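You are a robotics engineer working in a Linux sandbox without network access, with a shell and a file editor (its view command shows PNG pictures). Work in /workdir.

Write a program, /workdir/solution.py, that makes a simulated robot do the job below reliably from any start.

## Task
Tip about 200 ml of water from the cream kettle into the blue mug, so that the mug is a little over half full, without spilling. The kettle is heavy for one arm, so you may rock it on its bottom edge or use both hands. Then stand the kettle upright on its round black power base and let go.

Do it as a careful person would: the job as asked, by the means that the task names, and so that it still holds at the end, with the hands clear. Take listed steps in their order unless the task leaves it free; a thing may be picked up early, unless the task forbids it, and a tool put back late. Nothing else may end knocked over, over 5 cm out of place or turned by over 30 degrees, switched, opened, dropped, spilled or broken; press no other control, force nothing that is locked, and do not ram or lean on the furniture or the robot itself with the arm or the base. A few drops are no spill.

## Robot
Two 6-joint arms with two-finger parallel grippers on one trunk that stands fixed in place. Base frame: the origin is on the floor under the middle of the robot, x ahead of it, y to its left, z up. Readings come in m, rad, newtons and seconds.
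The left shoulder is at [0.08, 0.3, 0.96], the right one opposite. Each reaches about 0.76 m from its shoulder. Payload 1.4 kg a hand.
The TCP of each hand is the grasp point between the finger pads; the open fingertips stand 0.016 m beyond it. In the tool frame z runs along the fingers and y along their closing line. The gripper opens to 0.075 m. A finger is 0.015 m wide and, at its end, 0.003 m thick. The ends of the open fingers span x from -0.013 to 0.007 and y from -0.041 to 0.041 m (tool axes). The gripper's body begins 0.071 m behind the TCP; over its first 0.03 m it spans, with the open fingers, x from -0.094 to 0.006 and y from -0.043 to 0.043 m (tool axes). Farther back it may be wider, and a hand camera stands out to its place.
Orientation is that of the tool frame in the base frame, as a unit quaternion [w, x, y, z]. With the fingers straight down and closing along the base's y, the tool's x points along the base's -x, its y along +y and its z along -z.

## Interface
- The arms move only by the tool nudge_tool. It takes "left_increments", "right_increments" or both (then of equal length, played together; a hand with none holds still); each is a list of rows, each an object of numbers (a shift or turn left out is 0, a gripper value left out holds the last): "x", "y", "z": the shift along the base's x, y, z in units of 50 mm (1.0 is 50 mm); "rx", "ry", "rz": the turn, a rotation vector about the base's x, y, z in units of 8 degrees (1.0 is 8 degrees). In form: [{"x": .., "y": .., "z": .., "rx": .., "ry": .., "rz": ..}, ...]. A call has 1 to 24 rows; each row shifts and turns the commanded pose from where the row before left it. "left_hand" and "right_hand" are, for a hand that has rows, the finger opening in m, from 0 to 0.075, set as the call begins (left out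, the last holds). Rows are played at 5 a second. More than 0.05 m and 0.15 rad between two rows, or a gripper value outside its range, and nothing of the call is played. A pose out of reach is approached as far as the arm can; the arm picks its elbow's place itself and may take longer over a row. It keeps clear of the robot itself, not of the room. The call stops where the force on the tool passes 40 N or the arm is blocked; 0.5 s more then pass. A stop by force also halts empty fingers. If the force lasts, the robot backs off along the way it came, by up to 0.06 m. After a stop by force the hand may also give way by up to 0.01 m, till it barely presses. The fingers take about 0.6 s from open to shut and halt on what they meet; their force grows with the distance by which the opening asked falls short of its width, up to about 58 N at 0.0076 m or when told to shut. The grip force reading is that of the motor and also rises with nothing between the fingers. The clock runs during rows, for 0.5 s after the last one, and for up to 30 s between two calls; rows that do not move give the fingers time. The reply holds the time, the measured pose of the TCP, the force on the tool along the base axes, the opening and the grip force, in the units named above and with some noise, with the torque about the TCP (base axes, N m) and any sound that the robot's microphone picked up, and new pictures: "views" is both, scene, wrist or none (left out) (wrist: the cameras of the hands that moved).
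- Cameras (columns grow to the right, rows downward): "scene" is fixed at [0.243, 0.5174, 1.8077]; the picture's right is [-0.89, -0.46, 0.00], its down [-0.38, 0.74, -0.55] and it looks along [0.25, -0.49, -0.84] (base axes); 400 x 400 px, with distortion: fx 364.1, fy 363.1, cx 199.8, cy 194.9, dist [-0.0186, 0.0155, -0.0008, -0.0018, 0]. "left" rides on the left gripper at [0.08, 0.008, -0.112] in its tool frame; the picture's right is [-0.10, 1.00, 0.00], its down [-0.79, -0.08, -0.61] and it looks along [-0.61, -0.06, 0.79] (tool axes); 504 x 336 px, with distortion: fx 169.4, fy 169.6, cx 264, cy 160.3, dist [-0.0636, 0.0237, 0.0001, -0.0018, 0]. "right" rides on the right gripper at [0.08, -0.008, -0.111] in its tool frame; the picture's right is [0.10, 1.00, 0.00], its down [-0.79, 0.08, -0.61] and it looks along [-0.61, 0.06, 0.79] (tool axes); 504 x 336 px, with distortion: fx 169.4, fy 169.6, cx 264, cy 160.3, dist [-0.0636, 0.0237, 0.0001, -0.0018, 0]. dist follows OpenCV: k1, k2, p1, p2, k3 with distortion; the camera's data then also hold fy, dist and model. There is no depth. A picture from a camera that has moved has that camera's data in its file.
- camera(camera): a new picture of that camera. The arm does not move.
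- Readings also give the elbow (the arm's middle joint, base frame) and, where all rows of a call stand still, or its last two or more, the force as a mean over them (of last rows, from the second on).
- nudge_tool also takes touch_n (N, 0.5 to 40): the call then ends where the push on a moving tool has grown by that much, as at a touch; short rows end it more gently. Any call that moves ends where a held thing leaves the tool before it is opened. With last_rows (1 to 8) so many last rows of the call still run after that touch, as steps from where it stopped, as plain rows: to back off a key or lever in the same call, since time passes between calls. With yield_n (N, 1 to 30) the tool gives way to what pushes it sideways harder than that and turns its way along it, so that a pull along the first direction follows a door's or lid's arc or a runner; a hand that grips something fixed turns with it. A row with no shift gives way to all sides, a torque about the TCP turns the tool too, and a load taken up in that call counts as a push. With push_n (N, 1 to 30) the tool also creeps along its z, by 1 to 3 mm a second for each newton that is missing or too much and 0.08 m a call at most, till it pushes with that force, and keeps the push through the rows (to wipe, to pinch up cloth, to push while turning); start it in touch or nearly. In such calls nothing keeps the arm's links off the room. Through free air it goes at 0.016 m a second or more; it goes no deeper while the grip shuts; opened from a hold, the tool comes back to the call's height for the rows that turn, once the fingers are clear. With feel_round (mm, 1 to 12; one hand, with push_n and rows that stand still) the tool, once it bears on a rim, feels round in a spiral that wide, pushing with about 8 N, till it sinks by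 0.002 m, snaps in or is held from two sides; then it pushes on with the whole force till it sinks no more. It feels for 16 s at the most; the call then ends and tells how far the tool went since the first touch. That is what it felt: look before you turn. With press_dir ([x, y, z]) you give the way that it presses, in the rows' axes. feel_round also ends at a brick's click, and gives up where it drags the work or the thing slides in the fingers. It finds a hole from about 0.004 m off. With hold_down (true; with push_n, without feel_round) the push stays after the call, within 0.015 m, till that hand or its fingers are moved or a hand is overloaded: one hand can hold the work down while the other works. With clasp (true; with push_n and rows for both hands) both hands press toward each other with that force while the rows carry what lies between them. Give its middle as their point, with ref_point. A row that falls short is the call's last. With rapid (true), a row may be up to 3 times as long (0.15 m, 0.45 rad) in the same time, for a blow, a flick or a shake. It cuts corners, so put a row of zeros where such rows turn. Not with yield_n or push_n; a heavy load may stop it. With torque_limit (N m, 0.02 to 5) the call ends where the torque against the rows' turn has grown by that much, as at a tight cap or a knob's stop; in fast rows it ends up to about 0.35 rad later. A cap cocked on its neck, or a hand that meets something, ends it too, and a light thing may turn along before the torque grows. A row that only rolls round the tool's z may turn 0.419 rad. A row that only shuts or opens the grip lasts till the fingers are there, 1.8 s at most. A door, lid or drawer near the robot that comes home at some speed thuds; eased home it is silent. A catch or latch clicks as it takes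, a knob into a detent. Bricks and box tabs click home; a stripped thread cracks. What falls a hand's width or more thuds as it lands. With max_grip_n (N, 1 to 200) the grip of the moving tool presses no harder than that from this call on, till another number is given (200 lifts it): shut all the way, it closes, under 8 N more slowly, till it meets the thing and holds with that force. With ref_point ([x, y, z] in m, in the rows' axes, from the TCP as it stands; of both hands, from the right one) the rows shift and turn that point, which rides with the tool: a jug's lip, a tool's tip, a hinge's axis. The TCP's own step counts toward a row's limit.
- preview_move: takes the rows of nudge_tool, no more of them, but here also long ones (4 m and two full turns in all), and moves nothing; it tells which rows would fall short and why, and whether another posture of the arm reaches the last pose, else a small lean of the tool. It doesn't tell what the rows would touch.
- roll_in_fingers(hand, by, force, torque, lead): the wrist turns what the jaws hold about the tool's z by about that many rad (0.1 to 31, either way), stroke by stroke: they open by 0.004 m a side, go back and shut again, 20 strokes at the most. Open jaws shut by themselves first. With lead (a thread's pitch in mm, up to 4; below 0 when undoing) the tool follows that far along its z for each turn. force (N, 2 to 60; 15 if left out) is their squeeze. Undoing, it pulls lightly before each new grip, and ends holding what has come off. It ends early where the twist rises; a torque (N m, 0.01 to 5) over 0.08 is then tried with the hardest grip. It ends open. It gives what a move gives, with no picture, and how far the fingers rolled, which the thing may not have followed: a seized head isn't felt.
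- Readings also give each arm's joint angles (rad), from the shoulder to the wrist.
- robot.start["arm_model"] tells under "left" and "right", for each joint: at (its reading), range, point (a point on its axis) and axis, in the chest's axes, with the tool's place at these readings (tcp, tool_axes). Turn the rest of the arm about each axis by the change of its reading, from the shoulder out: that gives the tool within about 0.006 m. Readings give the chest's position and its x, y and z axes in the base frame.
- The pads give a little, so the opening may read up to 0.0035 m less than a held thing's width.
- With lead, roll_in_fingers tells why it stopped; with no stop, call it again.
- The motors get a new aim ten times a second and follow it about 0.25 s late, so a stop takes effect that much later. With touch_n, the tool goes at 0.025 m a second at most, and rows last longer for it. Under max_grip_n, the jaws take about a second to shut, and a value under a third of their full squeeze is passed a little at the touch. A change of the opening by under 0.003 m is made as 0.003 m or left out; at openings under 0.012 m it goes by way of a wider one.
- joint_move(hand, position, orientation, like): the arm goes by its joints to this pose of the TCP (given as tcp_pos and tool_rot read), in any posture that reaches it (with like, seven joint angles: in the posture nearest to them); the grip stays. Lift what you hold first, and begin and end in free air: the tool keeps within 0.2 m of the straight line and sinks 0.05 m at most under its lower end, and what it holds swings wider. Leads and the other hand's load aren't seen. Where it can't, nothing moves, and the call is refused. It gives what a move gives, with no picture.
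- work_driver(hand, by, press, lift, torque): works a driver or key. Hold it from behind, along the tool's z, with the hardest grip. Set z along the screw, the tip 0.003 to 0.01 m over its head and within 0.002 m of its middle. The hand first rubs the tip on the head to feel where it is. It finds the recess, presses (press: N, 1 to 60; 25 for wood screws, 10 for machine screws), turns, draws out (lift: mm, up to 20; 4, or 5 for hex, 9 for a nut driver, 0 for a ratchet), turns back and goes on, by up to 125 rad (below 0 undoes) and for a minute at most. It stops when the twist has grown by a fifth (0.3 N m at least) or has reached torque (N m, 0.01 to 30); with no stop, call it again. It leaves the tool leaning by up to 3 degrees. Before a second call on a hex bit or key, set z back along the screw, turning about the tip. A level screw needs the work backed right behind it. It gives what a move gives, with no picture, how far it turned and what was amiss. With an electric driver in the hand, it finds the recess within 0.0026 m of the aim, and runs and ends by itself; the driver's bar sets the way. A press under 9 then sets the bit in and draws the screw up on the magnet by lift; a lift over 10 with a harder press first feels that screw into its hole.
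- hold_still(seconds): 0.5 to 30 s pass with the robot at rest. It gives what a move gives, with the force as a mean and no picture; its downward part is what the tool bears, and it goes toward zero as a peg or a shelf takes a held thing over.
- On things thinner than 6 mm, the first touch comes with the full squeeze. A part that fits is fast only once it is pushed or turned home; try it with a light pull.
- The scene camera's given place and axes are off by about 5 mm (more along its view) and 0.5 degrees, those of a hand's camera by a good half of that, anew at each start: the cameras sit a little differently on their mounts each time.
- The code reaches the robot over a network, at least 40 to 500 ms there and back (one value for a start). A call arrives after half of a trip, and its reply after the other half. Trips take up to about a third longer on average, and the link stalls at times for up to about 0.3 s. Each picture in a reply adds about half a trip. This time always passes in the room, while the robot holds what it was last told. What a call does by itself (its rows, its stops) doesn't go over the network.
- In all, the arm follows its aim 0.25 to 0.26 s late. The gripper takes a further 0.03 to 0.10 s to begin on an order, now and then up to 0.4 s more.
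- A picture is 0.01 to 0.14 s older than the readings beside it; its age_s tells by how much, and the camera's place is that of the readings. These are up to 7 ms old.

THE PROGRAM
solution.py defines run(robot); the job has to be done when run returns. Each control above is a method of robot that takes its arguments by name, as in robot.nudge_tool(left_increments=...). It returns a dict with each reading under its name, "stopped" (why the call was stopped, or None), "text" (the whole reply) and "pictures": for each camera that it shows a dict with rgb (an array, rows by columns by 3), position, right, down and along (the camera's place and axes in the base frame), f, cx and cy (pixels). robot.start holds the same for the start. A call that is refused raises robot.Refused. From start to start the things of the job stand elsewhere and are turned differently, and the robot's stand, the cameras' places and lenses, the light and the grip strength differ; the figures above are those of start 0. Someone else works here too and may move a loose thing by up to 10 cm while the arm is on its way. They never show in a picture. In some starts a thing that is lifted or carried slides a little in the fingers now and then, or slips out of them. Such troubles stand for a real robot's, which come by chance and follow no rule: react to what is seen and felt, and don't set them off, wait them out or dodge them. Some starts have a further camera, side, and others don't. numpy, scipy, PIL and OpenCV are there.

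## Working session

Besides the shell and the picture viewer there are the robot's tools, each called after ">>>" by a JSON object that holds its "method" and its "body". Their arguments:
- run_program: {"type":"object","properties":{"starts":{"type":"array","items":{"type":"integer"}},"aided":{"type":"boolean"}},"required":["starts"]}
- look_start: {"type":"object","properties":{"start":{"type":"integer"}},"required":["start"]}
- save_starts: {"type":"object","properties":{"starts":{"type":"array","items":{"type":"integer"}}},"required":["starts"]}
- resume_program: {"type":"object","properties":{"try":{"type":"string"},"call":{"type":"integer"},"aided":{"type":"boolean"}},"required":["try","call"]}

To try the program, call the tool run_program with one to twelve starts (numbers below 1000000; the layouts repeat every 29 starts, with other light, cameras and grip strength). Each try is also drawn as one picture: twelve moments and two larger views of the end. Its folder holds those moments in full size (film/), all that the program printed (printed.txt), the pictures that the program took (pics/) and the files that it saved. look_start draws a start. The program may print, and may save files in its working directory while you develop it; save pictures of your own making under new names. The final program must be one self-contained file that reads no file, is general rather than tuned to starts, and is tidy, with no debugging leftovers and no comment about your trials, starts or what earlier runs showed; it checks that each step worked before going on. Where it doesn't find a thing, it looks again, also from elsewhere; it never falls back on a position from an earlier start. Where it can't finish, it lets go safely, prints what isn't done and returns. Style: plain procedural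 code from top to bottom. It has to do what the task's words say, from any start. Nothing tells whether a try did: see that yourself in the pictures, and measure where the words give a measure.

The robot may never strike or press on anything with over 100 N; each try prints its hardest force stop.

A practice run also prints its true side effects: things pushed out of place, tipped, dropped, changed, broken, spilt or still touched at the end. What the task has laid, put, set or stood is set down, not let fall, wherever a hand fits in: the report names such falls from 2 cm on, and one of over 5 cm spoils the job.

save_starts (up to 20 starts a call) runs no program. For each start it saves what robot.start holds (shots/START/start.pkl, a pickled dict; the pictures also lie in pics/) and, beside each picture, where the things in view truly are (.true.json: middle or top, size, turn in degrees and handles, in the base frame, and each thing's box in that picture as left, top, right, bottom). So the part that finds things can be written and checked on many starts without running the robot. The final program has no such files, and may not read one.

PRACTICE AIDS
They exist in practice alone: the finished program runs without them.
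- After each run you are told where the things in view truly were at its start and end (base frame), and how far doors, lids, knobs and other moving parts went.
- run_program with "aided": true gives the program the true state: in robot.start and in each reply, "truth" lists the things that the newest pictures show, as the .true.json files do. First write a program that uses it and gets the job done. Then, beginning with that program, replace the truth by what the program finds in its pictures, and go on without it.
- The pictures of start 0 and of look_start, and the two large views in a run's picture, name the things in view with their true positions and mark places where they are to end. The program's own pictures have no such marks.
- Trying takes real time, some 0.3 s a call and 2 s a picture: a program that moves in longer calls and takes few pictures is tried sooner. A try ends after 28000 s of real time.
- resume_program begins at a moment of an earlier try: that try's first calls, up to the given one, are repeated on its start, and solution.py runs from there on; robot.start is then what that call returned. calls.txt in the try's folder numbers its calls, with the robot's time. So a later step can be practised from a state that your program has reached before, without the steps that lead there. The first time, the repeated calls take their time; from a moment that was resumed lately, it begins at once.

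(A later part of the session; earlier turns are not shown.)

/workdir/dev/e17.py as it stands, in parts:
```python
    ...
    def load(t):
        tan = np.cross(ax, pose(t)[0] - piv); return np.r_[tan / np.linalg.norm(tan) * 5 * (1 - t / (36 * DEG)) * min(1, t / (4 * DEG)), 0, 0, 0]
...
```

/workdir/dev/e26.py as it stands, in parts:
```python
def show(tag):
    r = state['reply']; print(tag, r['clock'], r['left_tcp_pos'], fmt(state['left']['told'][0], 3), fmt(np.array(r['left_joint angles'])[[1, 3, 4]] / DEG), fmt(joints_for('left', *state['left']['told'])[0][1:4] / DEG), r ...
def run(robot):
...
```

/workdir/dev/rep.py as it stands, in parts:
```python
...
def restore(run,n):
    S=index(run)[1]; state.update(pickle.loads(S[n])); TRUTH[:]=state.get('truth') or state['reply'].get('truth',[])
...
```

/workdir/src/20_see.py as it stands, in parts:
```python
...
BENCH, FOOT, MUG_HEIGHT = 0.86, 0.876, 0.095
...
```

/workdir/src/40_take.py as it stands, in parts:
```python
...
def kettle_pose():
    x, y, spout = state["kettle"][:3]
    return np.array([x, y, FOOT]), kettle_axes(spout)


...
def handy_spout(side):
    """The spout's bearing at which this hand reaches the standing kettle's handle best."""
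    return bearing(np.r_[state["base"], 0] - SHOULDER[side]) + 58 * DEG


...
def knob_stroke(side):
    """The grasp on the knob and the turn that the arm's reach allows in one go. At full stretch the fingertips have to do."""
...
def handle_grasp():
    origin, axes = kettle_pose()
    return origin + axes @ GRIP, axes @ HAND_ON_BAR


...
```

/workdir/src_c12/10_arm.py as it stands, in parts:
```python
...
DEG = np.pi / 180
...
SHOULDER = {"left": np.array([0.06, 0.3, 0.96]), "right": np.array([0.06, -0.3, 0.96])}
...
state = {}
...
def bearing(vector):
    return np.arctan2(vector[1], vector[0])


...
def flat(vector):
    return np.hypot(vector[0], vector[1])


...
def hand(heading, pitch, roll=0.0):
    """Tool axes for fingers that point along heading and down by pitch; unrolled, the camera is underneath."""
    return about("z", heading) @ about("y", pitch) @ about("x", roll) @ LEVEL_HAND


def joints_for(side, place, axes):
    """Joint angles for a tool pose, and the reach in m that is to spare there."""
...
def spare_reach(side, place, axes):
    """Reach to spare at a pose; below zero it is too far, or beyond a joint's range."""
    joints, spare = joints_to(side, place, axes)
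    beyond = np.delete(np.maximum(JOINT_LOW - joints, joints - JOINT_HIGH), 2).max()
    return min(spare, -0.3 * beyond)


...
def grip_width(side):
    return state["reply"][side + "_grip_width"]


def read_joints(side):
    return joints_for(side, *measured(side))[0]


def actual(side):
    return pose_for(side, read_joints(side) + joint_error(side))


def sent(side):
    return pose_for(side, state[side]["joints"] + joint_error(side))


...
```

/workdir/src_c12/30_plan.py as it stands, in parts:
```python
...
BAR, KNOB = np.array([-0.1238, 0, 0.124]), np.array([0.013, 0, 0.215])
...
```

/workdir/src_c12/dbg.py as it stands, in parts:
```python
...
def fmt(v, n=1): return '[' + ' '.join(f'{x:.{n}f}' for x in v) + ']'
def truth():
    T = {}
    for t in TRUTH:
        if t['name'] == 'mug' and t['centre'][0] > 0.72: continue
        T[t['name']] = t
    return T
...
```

```bash
cd /workdir && for d in runs/06[0-9]_start11 runs/06[0-9]_start69 runs/070_start40 runs/070_start79 runs/070_start46 runs/070_start56 runs/070_start60 runs/070_start58; do [ -f $d/log.txt ] && echo $d && grep "^knob\|^turned" $d/log.txt | cut -c1-130 | sed 's/ r\[[^]]*\]//; s/ lag[0-9]*//; s/ B\[.*//' ; done; cat > dev/t18.py <<'E'
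exec(open('/workdir/dev/rep.py').read())
restore('070_start69',19); state['errors']=np.zeros(48)
for name,(x,y,a) in dict(A1=(0.772,0.161,135),A2=(0.772,0.091,135),B1=(0.76,0.118,90),B2=(0.76,0.018,90),B3=(0.81,0.118,90),B3far=(0.817,0.118,90),B3near=(0.804,0.118,90),B4=(0.76,0.068,90),B5=(0.76,-0.032,90)).items():
    state['base']=np.array([x,y]); state['carrier']='left'; out=[]
    side=min(SHOULDER, key=lambda side: flat(np.r_[x,y,0] - SHOULDER[side]))
    for t in range(0,61,10):
        state['kettle']=np.r_[x,y,(a-t)*DEG,0,0]; p,ax,ang,sp=knob_stroke(side); kn=kettle_pose()[0]+kettle_pose()[1]@KNOB
        out.append(f"{a-t}:k{sp*1000:.0f}/s{(kn-p)@ax[:,2]*1000:.0f}/{ang/DEG:.0f} h{spare_reach('left',*handle_grasp())*1000:.0f}")
    print(name,side,f'{handy_spout("left")/DEG:.0f}',' '.join(out))
E
python dev/t18.py | cut -c1-220
```

```text
runs/065_start69
knob spare 4 turn -16 #19 t41 e[1 3 4] w22.0 F[-1 0 2] K[0.810 0.117] y-90 t0
turned #20 t43 e[1 -0 3] w22.0 F[-6 0 1] K[0.805 0.114] y-105 t0
knob spare 3 turn -16 #37 t81 e[1 3 3] w22.6 F[-4 1 1] K[0.805 0.114] y-105 t0
turned #38 t83 e[1 4 3] w22.0 F[-7 1 0] K[0.804 0.118] y-114 t0
knob spare 1 turn -16 #55 t124 e[1 2 4] w22.6 F[-0 -0 1] K[0.804 0.118] y-115 t0
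turned #56 t126 e[-1 -7 4] w22.6 F[-4 -0 -0] K[0.797 0.107] y-131 t0
runs/069_start69
knob spare 5 turn -16 #19 t40 e[1 2 3] w22.0 F[-1 1 2] K[0.810 0.118] y-90 t0
turned #20 t42 e[-0 -2 3] w20.9 F[-9 2 1] K[0.806 0.114] y-104 t0
knob spare 2 turn -16 #37 t81 e[2 3 4] w22.6 F[-1 1 -0] K[0.807 0.114] y-104 t0
turned #38 t83 e[1 2 4] w22.6 F[-5 1 -0] K[0.803 0.114] y-116 t0
knob spare 1 turn -16 #55 t121 e[1 2 4] w22.6 F[-1 1 1] K[0.804 0.114] y-116 t0
turned #56 t124 e[-1 -6 5] w22.6 F[-2 -1 1] K[0.796 0.104] y-132 t0
runs/070_start40
knob spare 1 turn -16 #19 t45 e[1 3 5] w22.7 F[4 -0 1] K[0.810 0.117] y-90 t0
turned #20 t48 e[1 -1 5] w22.6 F[0 -0 1] K[0.805 0.114] y-100 t0
knob spare -1 turn -16 #37 t88 e[1 1 4] w22.6 F[2 0 2] K[0.808 0.113] y-101 t0
turned #38 t90 e[1 2 3] w22.6 F[-1 -0 1] K[0.805 0.115] y-115 t0
knob spare -3 turn -16 #56 t133 e[0 2 4] w21.8 F[1 -2 1] K[0.805 0.115] y-115 t0
turned #57 t135 e[0 0 0] w0.0 F[6 0 0] K[0.814 0.113] y-120 t0
knob spare -12 turn -15 #76 t180 e[-1 -1 3] w0.0 F[4 -2 2] K[0.814 0.114] y-121 t0
knob spare -12 turn -14 #96 t224 e[0 -0 5] w0.0 F[-2 1 2] K[0.815 0.115] y-121 t0
knob spare -12 turn -13 #115 t268 e[-2 -4 5] w0.0 F[-2 0 0] K[0.815 0.116] y-122 t0
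knob spare -12 turn -13 #133 t312 e[-3 1 3] w0.0 F[-2 0 1] K[0.815 0.116] y-122 t0
knob spare -12 turn -13 #151 t355 e[-1 -0 4] w0.0 F[-3 1 0] K[0.815 0.116] y-122 t0
runs/070_start79
knob spare 14 turn -16 #18 t36 e[1 1 5] w22.6 F[-5 -2 0] K[0.761 -0.033] y-91 t0
turned #19 t39 e[2 -3 5] w22.6 F[-6 -4 0] K[0.764 -0.037] y-108 t0
knob spare 9 turn -16 #36 t79 e[-0 3 5] w22.6 F[2 1 0] K[0.764 -0.036] y-108 t0
turned #37 t81 e[1 1 4] w22.6 F[-8 -3 -0] K[0.765 -0.036] y-124 t0
knob spare 4 turn -16 #54 t120 e[-0 3 6] w22.6 F[-3 -1 1] K[0.765 -0.035] y-125 t0
turned #55 t122 e[1 0 5] w22.6 F[-8 -3 0] K[0.762 -0.038] y-141 t0
runs/070_start46
knob spare 13 turn -16 #17 t47 e[-1 1 5] w22.6 F[-7 -2 0] K[0.760 -0.032] y-90 t0
turned #18 t50 e[1 -2 5] w22.4 F[-5 -3 0] K[0.764 -0.036] y-103 t0
knob spare 8 turn -16 #38 t96 e[-0 1 4] w22.6 F[-1 -1 2] K[0.764 -0.036] y-103 t0
turned #39 t99 e[-1 -1 4] w22.6 F[-7 -3 -0] K[0.764 -0.037] y-119 t0
knob spare 5 turn -16 #56 t144 e[-1 0 5] w22.6 F[-3 -2 1] K[0.764 -0.036] y-119 t0
turned #57 t146 e[-1 -2 5] w22.6 F[-9 -3 -0] K[0.762 -0.039] y-134 t0
knob spare 6 turn -13 #74 t190 e[-1 1 4] w22.6 F[-9 -4 -0] K[0.762 -0.039] y-135 t0
turned #75 t192 e[-1 -0 4] w22.6 F[-6 -2 0] K[0.761 -0.039] y-147 t0
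runs/070_start56
knob spare 13 turn -16 #17 t40 e[-1 2 4] w22.8 F[-3 -1 -0] K[0.760 -0.033] y-90 t0
turned #18 t43 e[1 -3 4] w22.8 F[-8 -3 -0] K[0.763 -0.038] y-107 t0
knob spare 12 turn -16 #35 t90 e[-1 3 4] w22.4 F[-3 -1 1] K[0.763 -0.037] y-107 t0
turned #36 t93 e[-0 1 4] w22.4 F[-2 -1 -0] K[0.764 -0.038] y-123 t0
knob spare 9 turn -16 #53 t139 e[-1 3 5] w22.4 F[-5 -2 -0] K[0.765 -0.036] y-124 t0
turned #54 t142 e[-1 2 5] w22.4 F[-6 -2 0] K[0.765 -0.036] y-139 t0
runs/070_start60
knob spare 17 turn -41 #19 t40 e[2 4 4] w21.5 F[-3 0 -0] K[0.773 0.090] y-45 t0
turned #20 t45 e[1 -2 4] w21.5 F[-9 2 -1] K[0.770 0.086] y-86 t0
knob spare 19 turn -32 #37 t82 e[2 4 4] w22.0 F[-7 2 0] K[0.771 0.087] y-86 t0
turned #38 t86 e[2 1 4] w21.7 F[-9 1 0] K[0.769 0.087] y-118 t0
knob spare 19 turn -47 #55 t123 e[3 8 2] w22.7 F[-9 5 -0] K[0.772 0.086] y-120 t0
turned #56 t128 e[4 4 3] w22.7 F[-10 1 0] K[0.768 0.087] y-167 t0
knob spare 10 turn 24 #75 t168 e[0 -0 2] w22.5 F[-10 2 -0] K[0.769 0.087] y-167 t0
turned #76 t170 e[0 4 2] w22.5 F[-9 4 -0] K[0.772 0.090] y-143 t0
runs/070_start58
knob spare 22 turn -47 #19 t37 e[2 0 2] w22.7 F[-7 2 -0] K[0.772 0.161] y-45 t0
turned #20 t42 e[-1 -1 3] w22.3 F[-9 0 0] K[0.770 0.160] y-83 t0
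knob spare 20 turn -44 #37 t83 e[2 0 1] w22.7 F[-8 3 1] K[0.771 0.160] y-84 t0
turned #38 t87 e[0 -2 1] w23.0 F[-9 0 0] K[0.769 0.157] y-128 t0
A1 left 47 135:k10/s0/-54 h-171 125:k14/s0/-47 h-136 115:k12/s0/-47 h-100 105:k12/s0/-46 h-63 95:k12/s0/-43 h-28 85:k15/s0/-38 h5 75:k20/s0/-28 h35
A2 left 42 135:k12/s0/-35 h-205 125:k10/s0/-35 h-170 115:k13/s0/-29 h-135 105:k10/s0/-29 h-98 95:k10/s0/-27 h-62 85:k11/s0/-20 h-28 75:k10/s0/-18 h4
B1 left 43 90:k11/s0/-47 h-21 80:k18/s0/-37 h12 70:k22/s0/-27 h41 60:k26/s0/-17 h65 50:k27/s0/-7 h81 40:k27/s0/3 h90 30:k24/s0/13 h90
B2 left 36 90:k9/s6/-16 h-76 80:k11/s9/-16 h-42 70:k9/s9/-16 h-10 60:k10/s12/-18 h17 50:k10/s12/-14 h39 40:k12/s12/-4 h54 30:k10/s12/6 h60
B3 left 44 90:k-1/s12/-16 h-64 80:k-3/s12/-16 h-32 70:k-5/s12/-16 h-3 60:k-7/s12/-16 h19 50:k-5/s12/-6 h35 40:k-6/s12/4 h42 30:k-9/s12/14 h41
B3far left 44 90:k-7/s12/-16 h-70 80:k-10/s12/-16 h-38 70:k-12/s12/-16 h-10 60:k-13/s12/-16 h13 50:k-11/s12/-6 h28 40:k-12/s12/4 h36 30:k-15/s12/14 h35
B3near left 44 90:k5/s12/-16 h-59 80:k3/s12/-16 h-26 70:k1/s12/-16 h2 60:k-1/s12/-16 h25 50:k1/s12/-6 h40 40:k0/s12/4 h48 30:k-3/s12/14 h47
B4 left 40 90:k11/s0/-31 h-47 80:k12/s0/-26 h-13 70:k10/s0/-26 h17 60:k11/s0/-20 h43 50:k13/s0/-10 h62 40:k14/s0/-0 h74 30:k12/s0/10 h77
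B5 right 33 90:k10/s9/-16 h-108 80:k10/s12/-20 h-73 70:k10/s12/-19 h-40 60:k10/s12/-16 h-11 50:k9/s12/-16 h13 40:k11/s12/-7 h30 30:k11/s12/3 h39
```

```bash
cd /workdir && grep "fit.*standing_\|^knob" runs/070_start69/log.txt | head -24 | cut -c1-170; sed -n 100,118p runs/070_start69/calls.txt | cut -c1-120; python - <<'E'
exec(open('/workdir/dev/rep.py').read())
for n in list(range(84,94))+list(range(103,116)):
    restore('070_start69',n); r=state['reply']; k=truth().get('kettle')
    print(n,fmt(actual('left')[0],3),fmt(sent('left')[0],3),fmt(read_joints('left')/DEG),fmt(r['left_force'],0),round(grip_width('left')*1000),k and (k['centre'],k['tilt']),str(r['stopped'])[:50])
E
```

```text
  fit2 standing_ scq0.72/1.00 le[-0.2 -1.5 -0.4 1.6 1.7 1.1]q0.80/0.91 d[5 -0 -6 0 -0] err[-4 4]-0
  fit3 standing_ scq0.71/1.00 le[-0.7 -0.6 -0.5 1.0 2.0 0.9]q0.74/0.74 d[3 -2 0 -0 -0] err[-1 2]-0
knob spare 4 turn -16 #19 t42 e[1 2 3] r[0 -1 -0] w22.0 lag9 F[0 -0 2] K[0.810 0.118] y-90 t0 B[0.810 0.118] y-90
  fit4 standing_ scq0.79/1.00 le[-0.7 -0.6 -1.0 1.1 2.2 0.9]q0.81/0.93 d[0 -1 -1 1 1] err[-1 3]0
  fit5 standing_ scq0.77/1.00 le[-0.8 -0.2 -1.0 1.0 2.2 0.9]q0.77/0.72 d[1 -1 -0 1 1] err[0 2]0
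knob spare 3 turn -16 #37 t84 e[0 3 4] r[-0 -1 0] w22.3 lag10 F[-1 0 1] K[0.806 0.114] y-103 t0 B[0.810 0.118] y-90
  fit6 standing_ scq0.77/1.00 le[-0.7 -0.2 -1.3 1.1 2.2 0.9]q0.84/0.89 d[1 -0 -3 -1 1] err[-0 2]-0
  fit7 standing_ scq0.76/1.00 le[-0.8 0.1 -1.4 1.0 2.3 0.9]q0.77/0.71 d[1 -0 -2 -1 0] err[1 2]-0
knob spare -7 turn -16 #55 t126 e[1 3 4] r[-0 -1 1] w0.0 lag10 F[-3 0 1] K[0.817 0.117] y-112 t0 B[0.811 0.118] y-91
  fit8 standing_ scq0.71/1.00 le[-0.9 0.1 -1.6 1.1 2.2 1.0]q0.85/0.86 d[0 0 1 -2 -1] err[2 0]-1
  fit9 standing_ scq0.69/1.00 le[-0.8 0.3 -1.7 1.1 2.2 1.0]q0.80/0.72 d[1 -0 -15 -1 -0] err[2 0]-1
knob spare -11 turn -16 #72 t167 e[1 0 5] r[-0 -2 0] w0.0 lag7 F[-4 -0 1] K[0.818 0.119] y-113 t0 B[0.812 0.118] y-91
  fit10 standing_ scq0.72/1.00 le[-0.9 0.3 -1.9 1.2 2.2 1.1]q0.85/0.88 d[0 -0 -17 -2 -1] err[3 1]-1
  fit11 standing_ scq0.70/1.00 le[-0.9 0.4 -1.9 1.2 2.2 1.1]q0.79/0.71 d[0 -0 -3 -1 -0] err[3 1]-1
knob spare -12 turn -16 #92 t212 e[-1 -2 3] r[-0 -0 -1] w0.0 lag7 F[0 -1 1] K[0.817 0.119] y-113 t0 B[0.812 0.118] y-91
  fit12 standing_ scq0.70/1.00 le[-0.9 0.4 -2.1 1.2 2.2 1.1]q0.85/0.86 d[0 0 0 -2 -1] err[3 1]-1
  fit13 standing_ scq0.71/1.00 le[-0.9 0.5 -2.0 0.9 2.3 1.1]q0.80/0.74 d[0 -0 -3 -2 -1] err[3 1]-1
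knob spare -12 turn -16 #112 t256 e[2 1 5] r[-1 -2 -0] w0.0 lag7 F[25 -7 14] K[0.848 0.118] y-112 t16 B[0.814 0.119] y-92
  fit14 standing_ le[-0.9 0.4 -1.9 0.9 2.2 1.2]q0.24/0.29 d[23 5 -287 0 0] err[-5 13]-12
  fit15 standing_ scq0.77/1.00 le[-0.9 0.4 -1.9 0.8 2.0 1.2]q0.79/0.97 d[1 -0 0 -1 0] err[3 1]0
  fit16 standing_ scq0.76/1.00 le[-0.8 0.6 -1.8 0.5 2.2 1.2]q0.77/0.90 d[0 -0 -2 -1 0] err[4 0]-0
knob spare -51 turn 9 #141 t298 e[-1 -2 7] r[0 -0 4] w0.0 lag10 F[28 -6 9] K[0.859 0.136] y-144 t0 B[0.854 0.136] y-117
  fit17 standing_ scq0.77/1.00 le[-0.9 0.5 -1.8 0.5 2.2 1.3]q0.80/0.95 d[-0 -0 -2 -2 0] err[4 -0]-1
  fit18 standing_ scq0.75/1.00 le[-0.7 0.5 -1.8 0.4 2.4 1.3]q0.81/0.83 d[-0 -0 -0 -2 -0] err[4 -1]-1
100 230.4 s camera
101 234.3 s nudge_tool
102 234.4 s camera
103 235.0 s camera
104 241.3 s nudge_tool
105 242.5 s nudge_tool
106 242.6 s camera
107 248.2 s nudge_tool
108 249.5 s nudge_tool
109 250.7 s nudge_tool
110 251.9 s nudge_tool
111 253.1 s nudge_tool
112 256.4 s nudge_tool
113 257.6 s nudge_tool
114 259.6 s nudge_tool
115 261.2 s nudge_tool
116 262.3 s nudge_tool
117 263.5 s nudge_tool
118 265.0 s nudge_tool
84 [0.746 0.135 1.112] [0.744 0.138 1.116] [-15.6 46.3 62.8 -26.6 9.7 0.8] [6 -2 -0] 60 ([0.805, 0.09, 0.974], 0) None
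85 [0.745 0.136 1.112] [0.744 0.138 1.116] [-15.6 46.3 63.9 -28.9 9.8 0.8] [6 -2 -0] 60 ([0.805, 0.09, 0.974], 0) None
86 [0.745 0.136 1.112] [0.744 0.138 1.116] [-15.6 46.3 63.9 -28.9 9.8 0.8] [6 -2 -0] 60 ([0.805, 0.09, 0.974], 0) None
87 [0.799 0.132 1.097] [0.797 0.134 1.103] [-14.4 70.1 22.9 -12.0 8.4 0.9] [2 -1 0] 60 ([0.805, 0.09, 0.974], 0) None
88 [0.801 0.134 1.095] [0.802 0.136 1.088] [-14.2 71.5 21.6 -13.2 8.5 0.9] [-2 -0 0] 60 ([0.805, 0.09, 0.974], 0) None
89 [0.803 0.134 1.091] [0.802 0.136 1.088] [-14.0 72.2 21.6 -14.7 7.9 0.5] [4 -2 1] 60 ([0.805, 0.09, 0.974], 0) None
90 [0.803 0.134 1.091] [0.802 0.136 1.088] [-14.0 71.6 22.7 -15.0 7.8 0.6] [5 -2 1] 60 ([0.805, 0.09, 0.974], 0) None
91 [0.802 0.135 1.091] [0.802 0.136 1.088] [-14.0 70.4 24.7 -15.2 7.7 0.4] [-1 -0 -0] 60 ([0.805, 0.09, 0.974], 0) None
92 [0.801 0.134 1.091] [0.802 0.136 1.088] [-13.9 70.8 22.8 -12.6 7.3 0.3] [0 -1 1] 0 ([0.805, 0.09, 0.974], 0) None
93 [0.801 0.134 1.091] [0.801 0.134 1.091] [-13.9 69.9 24.9 -14.2 6.9 0.3] [3 -2 1] 0 ([0.805, 0.09, 0.974], 0) None
103 [0.662 0.146 1.114] [0.661 0.145 1.124] [-15.9 50.2 21.6 47.6 8.8 -6.9] [-4 1 -0] 60 ([0.805, 0.09, 0.974], 0) None
104 [0.755 0.132 1.087] [0.744 0.138 1.116] [-15.8 62.3 21.6 17.3 11.0 -1.7] [22 -7 13] 60 ([0.806, 0.09, 0.974], 0) None
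105 [0.755 0.132 1.086] [0.744 0.138 1.116] [-15.8 62.3 21.6 17.3 11.0 -1.7] [24 -7 13] 60 ([0.806, 0.09, 0.974], 0) None
106 [0.755 0.132 1.086] [0.744 0.138 1.116] [-15.8 62.3 21.6 17.3 11.0 -1.7] [24 -7 13] 60 ([0.806, 0.09, 0.974], 0) None
107 [0.795 0.125 1.095] [0.797 0.134 1.103] [-14.9 70.1 21.6 -8.8 8.2 1.1] [25 -9 14] 60 ([0.826, 0.088, 0.986], 11) None
108 [0.799 0.126 1.096] [0.802 0.136 1.088] [-14.7 71.2 21.6 -12.2 7.6 1.2] [12 -5 9] 60 ([0.827, 0.088, 0.987], 12) None
109 [0.801 0.131 1.095] [0.802 0.136 1.088] [-14.2 71.6 21.6 -13.3 7.2 1.1] [26 -9 14] 60 ([0.829, 0.089, 0.988], 12) None
110 [0.801 0.132 1.095] [0.802 0.136 1.088] [-14.1 71.6 21.6 -13.3 7.3 1.0] [28 -10 15] 60 ([0.829, 0.09, 0.988], 12) None
111 [0.802 0.133 1.094] [0.802 0.136 1.088] [-14.0 71.8 21.6 -13.7 7.3 0.9] [27 -9 16] 60 ([0.829, 0.09, 0.989], 12) None
112 [0.804 0.137 1.093] [0.802 0.136 1.088] [-13.7 72.0 21.6 -14.0 7.5 -0.4] [25 -7 14] 0 ([0.836, 0.089, 0.992], 16) None
113 [0.804 0.137 1.093] [0.803 0.137 1.093] [-13.4 72.0 21.6 -14.1 6.8 -1.0] [28 -8 14] 0 ([0.837, 0.09, 0.992], 16) None
114 [0.806 0.150 1.092] [0.803 0.137 1.093] [-12.7 72.1 21.6 -14.0 7.8 -1.3] [24 -7 12] 60 ([0.835, 0.084, 0.99], 17) None
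115 [0.806 0.150 1.092] [0.779 0.139 1.108] [-12.7 72.1 21.6 -14.0 7.8 -1.3] [25 -7 12] 60 ([0.835, 0.084, 0.99], 17) None
```

```bash
cd /workdir && python - <<'E'
exec(open('/workdir/dev/rep.py').read())
for n in [78,79,80,81,82,83,84,85]+list(range(94,106))+list(range(114,122)):
    restore('070_start69',n); r=state['reply']; t=state['left']['told']
    print(n,fmt(np.array(r['left_joint angles'])/DEG),'told',fmt(joints_for('left',*t)[0]/DEG),fmt(r['left_force'],0),r['text'][:90].replace('\n',' ') if 'short' in r['text'] or 'reach' in r['text'] else '')
E
```

```text
78 [12.8 20.7 0.0 58.4 55.3 88.0 1.3] told [-12.3 20.2 57.7 56.1 -2.5 -1.4] [3 -0 -0] 
79 [12.8 20.7 0.0 58.4 55.3 88.0 1.3] told [-12.3 20.2 57.7 56.1 -2.5 -1.4] [3 -0 -0] 
80 [12.8 20.7 0.0 58.4 55.3 88.0 1.3] told [-12.3 20.2 57.7 56.1 -2.5 -1.4] [3 -0 -0] 
81 [16.3 49.4 0.0 22.2 45.5 99.0 6.9] told [-16.4 49.5 22.7 45.1 9.4 -7.2] [-6 2 -2] 
82 [16.3 49.4 0.0 22.2 45.5 99.0 6.9] told [-16.4 49.5 22.7 45.1 9.4 -7.2] [-6 2 -2] 
83 [16.3 49.4 0.0 22.2 45.5 99.0 6.9] told [-16.4 49.5 22.7 45.1 9.4 -7.2] [-6 2 -2] 
84 [15.6 46.4 0.0 62.7 -26.6 99.8 -0.8] told [-15.1 45.2 64.9 -30.0 9.8 1.1] [6 -2 -0] 
85 [15.6 46.3 0.0 63.9 -28.9 99.8 -0.7] told [-15.1 45.2 64.9 -30.0 9.8 1.1] [6 -2 -0] 
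94 [13.6 69.9 0.0 24.5 -13.1 97.1 -0.4] told [-13.7 70.9 23.7 -13.9 7.0 0.5] [4 -1 1] 
95 [13.9 56.4 0.0 48.0 -20.6 97.3 -0.3] told [-14.4 55.7 48.0 -23.8 7.7 0.6] [13 -2 1] 
96 [15.9 34.0 0.0 87.8 -38.2 99.5 -0.4] told [-16.3 33.2 88.2 -41.5 9.8 1.0] [6 -1 -0] 
97 [12.2 22.9 0.0 57.0 56.3 87.8 0.6] told [-12.3 20.5 57.4 56.1 -2.6 -1.5] [2 -1 -0] 
98 [12.3 22.7 0.0 56.2 58.1 87.8 0.6] told [-12.3 20.5 57.4 56.1 -2.6 -1.5] [1 -1 -0] 
99 [12.3 22.7 0.0 56.2 58.1 87.8 0.6] told [-12.3 20.5 57.4 56.1 -2.6 -1.5] [1 -1 -0] 
100 [12.3 22.7 0.0 56.2 58.1 87.8 0.6] told [-12.3 20.5 57.4 56.1 -2.6 -1.5] [1 -1 -0] 
101 [15.9 52.3 0.0 17.2 49.9 98.6 6.9] told [-16.3 49.4 22.9 45.0 9.4 -7.3] [-4 1 -0] 
102 [15.9 52.3 0.0 17.2 49.9 98.6 6.9] told [-16.3 49.4 22.9 45.0 9.4 -7.3] [-4 1 -0] 
103 [15.9 52.3 0.0 17.2 49.9 98.6 6.9] told [-16.3 49.4 22.9 45.0 9.4 -7.3] [-4 1 -0] 
104 [15.7 69.5 0.0 6.9 24.8 100.9 1.7] told [-15.1 45.1 65.1 -29.8 9.7 1.1] [22 -7 13] 
105 [15.7 69.5 0.0 6.9 24.8 100.9 1.7] told [-15.1 45.1 65.1 -29.8 9.7 1.1] [24 -7 13] 
114 [12.6 78.5 0.0 8.3 -7.2 97.8 1.3] told [-13.5 70.6 23.9 -16.0 7.2 -0.2] [24 -7 12] 
115 [12.7 78.6 0.0 8.2 -7.1 97.8 1.4] told [-14.1 56.3 48.3 -26.0 8.0 -0.0] [25 -7 12] clock: 261.2 left_tcp_pos: [0.8091, 0.1537, 1.0855] left_tool_rot: [0.766, 0.011, 0.641, -
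116 [12.7 78.8 0.0 7.8 -6.9 97.8 1.4] told [-16.1 34.2 88.6 -44.3 10.0 0.4] [27 -6 13] clock: 262.3 left_tcp_pos: [0.8089, 0.1534, 1.0854] left_tool_rot: [0.766, 0.011, 0.641, -
117 [12.7 76.4 0.0 10.0 -4.4 97.5 1.3] told [-12.3 20.3 57.6 56.3 -2.6 -1.4] [-6 1 -2] clock: 263.5 left_tcp_pos: [0.8063, 0.154, 1.0872] left_tool_rot: [0.753, 0.015, 0.656, -0
118 [12.7 75.6 0.0 9.6 -3.4 97.5 1.6] told [-12.3 20.3 57.6 56.3 -2.6 -1.4] [4 -1 5] 
119 [12.7 75.6 0.0 9.6 -3.4 97.5 1.6] told [-12.7 69.7 21.6 -9.4 7.5 -1.6] [4 -1 5] 
120 [12.7 75.6 0.0 9.6 -3.4 97.5 1.6] told [-12.7 69.7 21.6 -9.4 7.5 -1.6] [4 -1 5] 
121 [12.7 75.6 0.0 9.6 -3.4 97.5 1.6] told [-12.7 69.7 21.6 -9.4 7.5 -1.6] [4 -1 5] 
```

```bash
cd /workdir && python - <<'E'
exec(open('/workdir/dev/rep.py').read())
restore('070_start69',19); state['errors']=np.zeros(48)
knob=np.array([0.81,0.131,FOOT+0.215])
for p in (7,9,11,13,15,17):
    under=max(0.2+0.058*np.tan(p*DEG),0.2034+0.045*np.tan(p*DEG))+0.0015
    for half in (8,4,0):
        tool=hand(bearing(knob-SHOULDER['left'])+half*DEG,-p*DEG); tip=np.r_[knob[:2],FOOT+under+0.006]; place=tip-0.012*tool[:,2]
        print(p,half,f'under {under:.4f} spare {spare_reach("left",place,tool)*1000:.1f}',end=' | ')
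    print()
import pickle
s=pickle.load(open(glob.glob('/workdir/shots/*/start.pkl')[0],'rb'))
print([np.round(np.array(j['range'])/DEG) for j in s['arm_model']['left']['joints']] if 'joints' in s['arm_model']['left'] else s['arm_model']['left'])
E
grep -h "^knob\|^turned" runs/0*_start11/log.txt | cut -c1-130 | sed 's/ r\[[^]]*\]//; s/ lag[0-9]*//; s/ B\[.*//' | tail -12; ls runs/070_start69/pics | sed -n 12,24p
```

```text
7 8 under 0.2104 spare 0.1 | 7 4 under 0.2104 spare 1.8 | 7 0 under 0.2104 spare 2.3 | 
9 8 under 0.2120 spare 2.4 | 9 4 under 0.2120 spare 4.1 | 9 0 under 0.2120 spare 4.6 | 
11 8 under 0.2136 spare 4.3 | 11 4 under 0.2136 spare 6.0 | 11 0 under 0.2136 spare 6.6 | 
13 8 under 0.2153 spare 5.8 | 13 4 under 0.2153 spare 7.5 | 13 0 under 0.2153 spare 8.1 | 
15 8 under 0.2170 spare 6.8 | 15 4 under 0.2170 spare 8.6 | 15 0 under 0.2170 spare 9.1 | 
17 8 under 0.2192 spare 7.4 | 17 4 under 0.2192 spare 9.1 | 17 0 under 0.2192 spare 9.7 | 
{'at': [0.00611, 0.13753, 0.0, 2.06263, 0.93811, 1.56521, -0.00436], 'range': [[-2.58309, 3.01942], [-1.53589, 2.05949], [0.0, 0.0], [0.03491, 3.05433], [-1.53589, 1.53589], [0.03491, 3.10669], [-2.05949, 2.05949]], 'point': [[0.06, 0.3, -0.0409], [0.08, 0.2999, 0.0], [0.08, 0.2999, 0.0], [0.1162, 0.2996, 0.2615], [0.3496, 0.2982, 0.1658], [0.3893, 0.298, 0.0919], [0.35, 0.298, 0.0565]], 'axis': [[0.0, 0.0, -1.0], [0.0062, 1.0, 0.0], [0.0, 0.0, 0.0], [0.0062, 1.0, 0.0], [0.0062, 1.0, 0.0], [1.0, -0.0062, 0.0034], [-0.0034, 0.0056, 1.0]], 'slides': [False, False, False, False, False, False, False], 'tcp': [0.3064, 0.2977, -0.0746], 'tool_axes': [[-0.9999, 0.0105, -0.0035], [0.0106, 0.9999, -0.0055], [0.0034, -0.0056, -1.0]]}
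008_right.png
009_scene.json
009_scene.png
012_scene.json
012_scene.png
013_left.json
013_left.png
016_scene.json
016_scene.png
017_left.json
017_left.png
021_scene.json
021_scene.pnggrep: runs/0*_start11/log.txt: No such file or directory
```

```bash
cd /workdir && grep -v "fit.*standing_\|fit.*tipped\|^pour\|fit.*bare_\|fit.*fingers\|^knob\|^turned\|fit.*kettle_\|fit.*resting" runs/070_start79/log.txt | cut -c1-170; grep "^pour" runs/070_start64/log.txt | cut -c1-120;  grep -h "shut \[" runs/070_start*/log.txt | cut -c1-100
```

```text
handle #86 t198 e[-1 -2 1] r[-1 1 -0] w24.0 lag7 F[-11 7 0] K[0.765 -0.037] y-141 t1 B[0.760 -0.033] y-91
  shut [ 2. -9.  2.] [-0.3  2.  -1. ] 0.024
handle #93 t207 e[0 -0 2] r[-0 -0 0] w22.0 lag4 F[7 -3 -0] K[0.764 -0.037] y-140 t0 B[0.761 -0.034] y-91
  shut [ 2. -0.  1.] [-0.1  0.3 -0.6] 0.022
  grasp [ 2. -0.  1.] [1.2 0.9 0.3] 0.022
walked #99 t217 e[1 1 0] r[0 -0 0] w22.0 lag28 F[-12 3 -6] K[0.694 -0.042] y-167 t22 B[0.761 -0.034] y-91
    true [11.8 22.1 2.0] true-held [1 -10 -2][-0.9 0.9 0.1] toe [-2 -9 -0] toe on base [-32 10 -3]
  grasp [ 1. -1.  1.] [0.9 0.7 0.5] 0.022
lifted #102 t225 e[3 0 0] r[-0 -1 1] w22.0 lag68 F[6 -2 -3] K[0.412 0.062] y-178 t35 B[0.761 -0.034] y-91
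    true [0.9 35.2 0.7] true-held [-7 -4 -11][0.2 1.4 0.6] toe [-11 -3 -8] toe on base [-344 103 235]
  grasp [1. 1. 1.] [ 2.1  1.  -0.1] 0.022
  grasp [-0.  2.  0.] [ 3.3  1.5 -0.8] 0.022
landed #202 t300 e[10 1 17] r[-1 -9 1] w21.8 lag34 F[8 -2 -2] K[0.735 -0.038] y-170 t18 B[0.761 -0.034] y-91
    true [9.3 18.1 1.1] true-held [-7 -6 -48][-1.4 5.0 4.2] toe [-26 5 -44] toe on base [18 3 -2]
down (array([ 0.009, -0.002]), np.float64(0.010901077902702151)) #207 t306 e[3 -3 0] r[-1 -1 0] w21.8 lag6 F[10 -5 0] K[0.770 -0.037] y-147 t1 B[0.765 -0.033] y-92
    true [33.1 0.4 0.7] true-held [5 -3 -3][0.1 1.2 2.0] toe [-3 1 -3] toe on base [82 -5 -0]
  grasp [1. 1. 0.] [ 1.9  1.1 -2.5] 0.0218
down (array([-0.   ,  0.004]), np.float64(0.008992885685615624)) #214 t316 e[5 3 -0] r[-0 -1 1] w21.8 lag9 F[8 -3 -0] K[0.764 -0.029] y-148 t0 B[0.768 -0.033] y-92
    true [32.2 0.1 0.1] true-held [8 -5 -2][-1.0 0.6 1.0] toe [5 -3 -2] toe on base [78 6 -0]
pour #103 t50.0 seen49.3 lip[-12 1 240] lev-1.0:0.00 s0.00 g50 w21.7 true[-15 0 232]
pour #107 t55.0 seen54.6 lip[-10 -1 194] lev-1.0:0.00 s0.05 g35 w21.7 true[-8 0 198]
pour #111 t60.0 seen60.2 lip[-14 2 182] lev-1.0:0.11 s0.04 g31 w21.7 true[-14 4 182]
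pour #114 t62.0 seen62.6 lip[-15 1 176] lev-1.0:0.09 s0.04 g28 w21.7 true[-15 3 177]
pour #117 t64.0 seen63.8 lip[-14 0 173] lev-1.0:0.11 s0.05 g28 w21.7 true[-14 2 174]
pour #120 t66.0 seen65.0 lip[-11 -1 171] lev-1.0:0.10 s0.04 g28 w21.7 true[-11 1 172]
pour #123 t68.0 seen66.6 lip[-9 -1 167] lev-1.0:0.10 s0.04 g28 w21.7 true[-9 1 169]
pour #126 t70.0 seen68.9 lip[-12 -2 155] lev-1.0:0.08 s0.03 g28 w21.7 true[-13 -1 156]
pour #129 t72.0 seen71.3 lip[-13 -1 145] lev-1.0:0.11 s0.32 g28 w21.7 true[-13 0 149]
pour #132 t73.3 seen72.5 lip[-12 -2 142] lev-1.0:0.13 s0.29 g28 w21.7 true[-13 -1 144]
pour #135 t74.6 seen73.7 lip[-13 -3 138] lev16.0:0.29 s0.28 g28 w21.7 true[-14 1 141]
pour #138 t75.9 seen75.0 lip[-12 -1 134] lev26.0:0.38 s0.27 g28 w21.7 true[-14 -1 136]
pour #141 t77.2 seen76.1 lip[-13 -3 129] lev35.5:0.28 s0.24 g28 w21.7 true[-14 -2 131]
pour #144 t78.5 seen76.8 lip[-9 -4 129] lev45.0:0.25 s0.25 g28 w21.7 true[-13 -3 129]
pour #147 t79.7 seen78.7 lip[-14 -5 123] lev53.0:0.22 s0.21 g28 w21.7 true[-13 -3 128]
pour #158 t0.0 seen41.9 lip[-12 3 306] lev-1.0:0.13 s0.21 g28 w21.7 true[-15 2 299]
  shut [ 2. -1. -1.] [0.  0.3 0.5] 0.0225
  shut [2. 0. 2.] [-0.3  0.4  0. ] 0.0223
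  shut [ 2. -8.  2.] [-0.7  2.3 -1.3] 0.0239
  shut [ 2.  0. -2.] [-0.   0.3 -0.1] 0.0219
  shut [ 1. -2.  2.] [-0.5  0.6  1.9] 0.0225
  shut [-0. -4.  2.] [-0.5  0.5 -0.5] 0.0217
  shut [-1. -2. -0.] [-0.3  0.4 -1.1] 0.0217
  shut [ 2. -2. -0.] [-0.4  0.4  0.4] 0.0223
  shut [0. 1. 2.] [-0.5  1.  -1.8] 0.0217
  shut [ 0. -3. -1.] [-0.3  0.4  0.4] 0.022
  shut [ 0. -3.  1.] [-0.4  0.4  0.3] 0.022
  shut [  1.  -3. -13.] [0.7 0.3 2.3] 0.0223
  shut [ 2. -1. -3.] [0.8 0.6 1.5] 0.0223
  shut [ 0. 10. -7.] [0.8 0.1 1.9] 0.0229
  shut [ 0. 10. -5.] [ 0.3 -0.1  0.9] 0.0229
  shut [ 1. 11. -1.] [-0.3 -0.4  0.4] 0.0229
  shut [ 2. -9.  2.] [-0.3  2.  -1. ] 0.024
  shut [ 2. -0.  1.] [-0.1  0.3 -0.6] 0.022
```

```bash
cd /workdir && python - <<'E'
exec(open('/workdir/dev/rep.py').read())
for n in list(range(196,217)):
    restore('070_start79',n); r=state['reply']; t=state['left']['told']
    print(n,fmt(np.array(r['left_joint angles'])[[0,1,3,4,5,6]]/DEG),'told',fmt(joints_for('left',*t)[0]/DEG),fmt(r['left_force'],0),str(r['stopped'])[:110])
E
sed -n 196,206p runs/070_start79/calls.txt
```

```text
196 [21.8 -18.5 69.3 45.0 23.8 34.5] told [-24.0 -22.2 73.9 29.0 -67.2 -34.9] [-1 -2 -11] None
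197 [19.2 -15.7 59.9 52.1 22.5 33.2] told [-21.7 -20.2 66.1 35.5 -68.3 -33.1] [-2 -4 -18] None
198 [16.4 -11.3 47.4 60.9 21.3 31.1] told [-19.1 -17.2 56.8 42.9 -69.7 -31.2] [-2 -2 -18] None
199 [13.1 -1.9 25.5 75.0 19.3 28.6] told [-16.2 -12.5 44.4 52.0 -71.5 -28.9] [0 -2 -9] None
200 [13.1 -1.9 25.5 75.0 19.3 28.6] told [-12.8 -2.3 21.6 66.8 -73.7 -26.2] [0 -2 -9] None
201 [20.5 64.2 24.4 -3.3 34.6 22.1] told [-20.5 63.2 21.6 -4.4 -55.0 -22.7] [8 -2 -2] None
202 [20.5 64.2 24.4 -3.3 34.6 22.1] told [-20.5 63.2 21.6 -4.4 -55.0 -22.7] [8 -2 -2] None
203 [20.6 65.5 26.8 -1.4 34.2 21.3] told [-25.5 66.5 24.5 -10.2 -25.3 -15.0] [0 -1 -1] stopped in row 2 (left hand): the force on the tool passed its limit at 40 N (the readings are from after the 
204 [20.6 64.9 27.5 -2.2 34.5 20.6] told [-20.0 65.1 26.3 -3.6 -54.1 -20.9] [-16 5 -4] None
205 [29.1 59.8 50.9 -24.2 66.0 7.2] told [-29.1 58.2 52.4 -23.5 -24.1 -6.9] [10 -5 0] None
206 [29.1 59.8 50.9 -24.2 66.0 7.2] told [-29.1 58.2 52.4 -23.5 -24.1 -6.9] [10 -5 0] None
207 [29.1 59.8 50.9 -24.2 66.0 7.2] told [-29.1 58.2 52.4 -23.5 -24.1 -6.9] [10 -5 0] None
208 [29.1 59.8 50.9 -24.2 66.0 7.2] told [-29.1 58.2 52.4 -23.5 -24.1 -6.9] [10 -5 0] None
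209 [25.3 67.2 24.8 -12.7 60.8 15.1] told [-24.4 67.9 23.4 -12.4 -28.2 -16.6] [-13 4 -3] None
210 [25.5 67.2 33.7 -11.1 60.4 15.0] told [-24.8 58.0 41.0 -22.2 -27.7 -16.6] [-8 4 -3] stopped in row 7 (left hand): the force on the tool passed its limit at 40 N (the readings are from after the 
211 [25.3 66.4 33.5 -13.8 60.7 14.6] told [-24.5 66.3 32.7 -14.6 -27.8 -14.6] [1 -3 -1] None
212 [28.3 56.5 58.4 -29.5 63.8 7.7] told [-28.9 55.4 59.2 -29.1 -26.0 -7.3] [8 -3 -0] None
213 [28.3 56.5 58.4 -29.5 63.8 7.7] told [-28.9 55.4 59.2 -29.1 -26.0 -7.3] [8 -3 -0] None
214 [28.3 56.5 58.4 -29.5 63.8 7.7] told [-28.9 55.4 59.2 -29.1 -26.0 -7.3] [8 -3 -0] None
215 [28.3 56.5 58.5 -29.7 63.9 7.7] told [-28.5 56.0 58.9 -30.4 -25.8 -7.3] [7 -4 1] None
216 [28.3 56.5 58.5 -29.8 63.9 7.7] told [-28.5 56.0 58.9 -30.4 -25.8 -7.3] [6 -3 2] None
196 291.9 s joint_move
197 292.8 s joint_move
198 293.8 s joint_move
199 294.9 s joint_move
200 295.0 s camera
201 300.4 s nudge_tool
202 300.5 s camera
203 301.6 s nudge_tool
204 302.4 s joint_move
205 306.1 s nudge_tool
206 306.2 s camera
```

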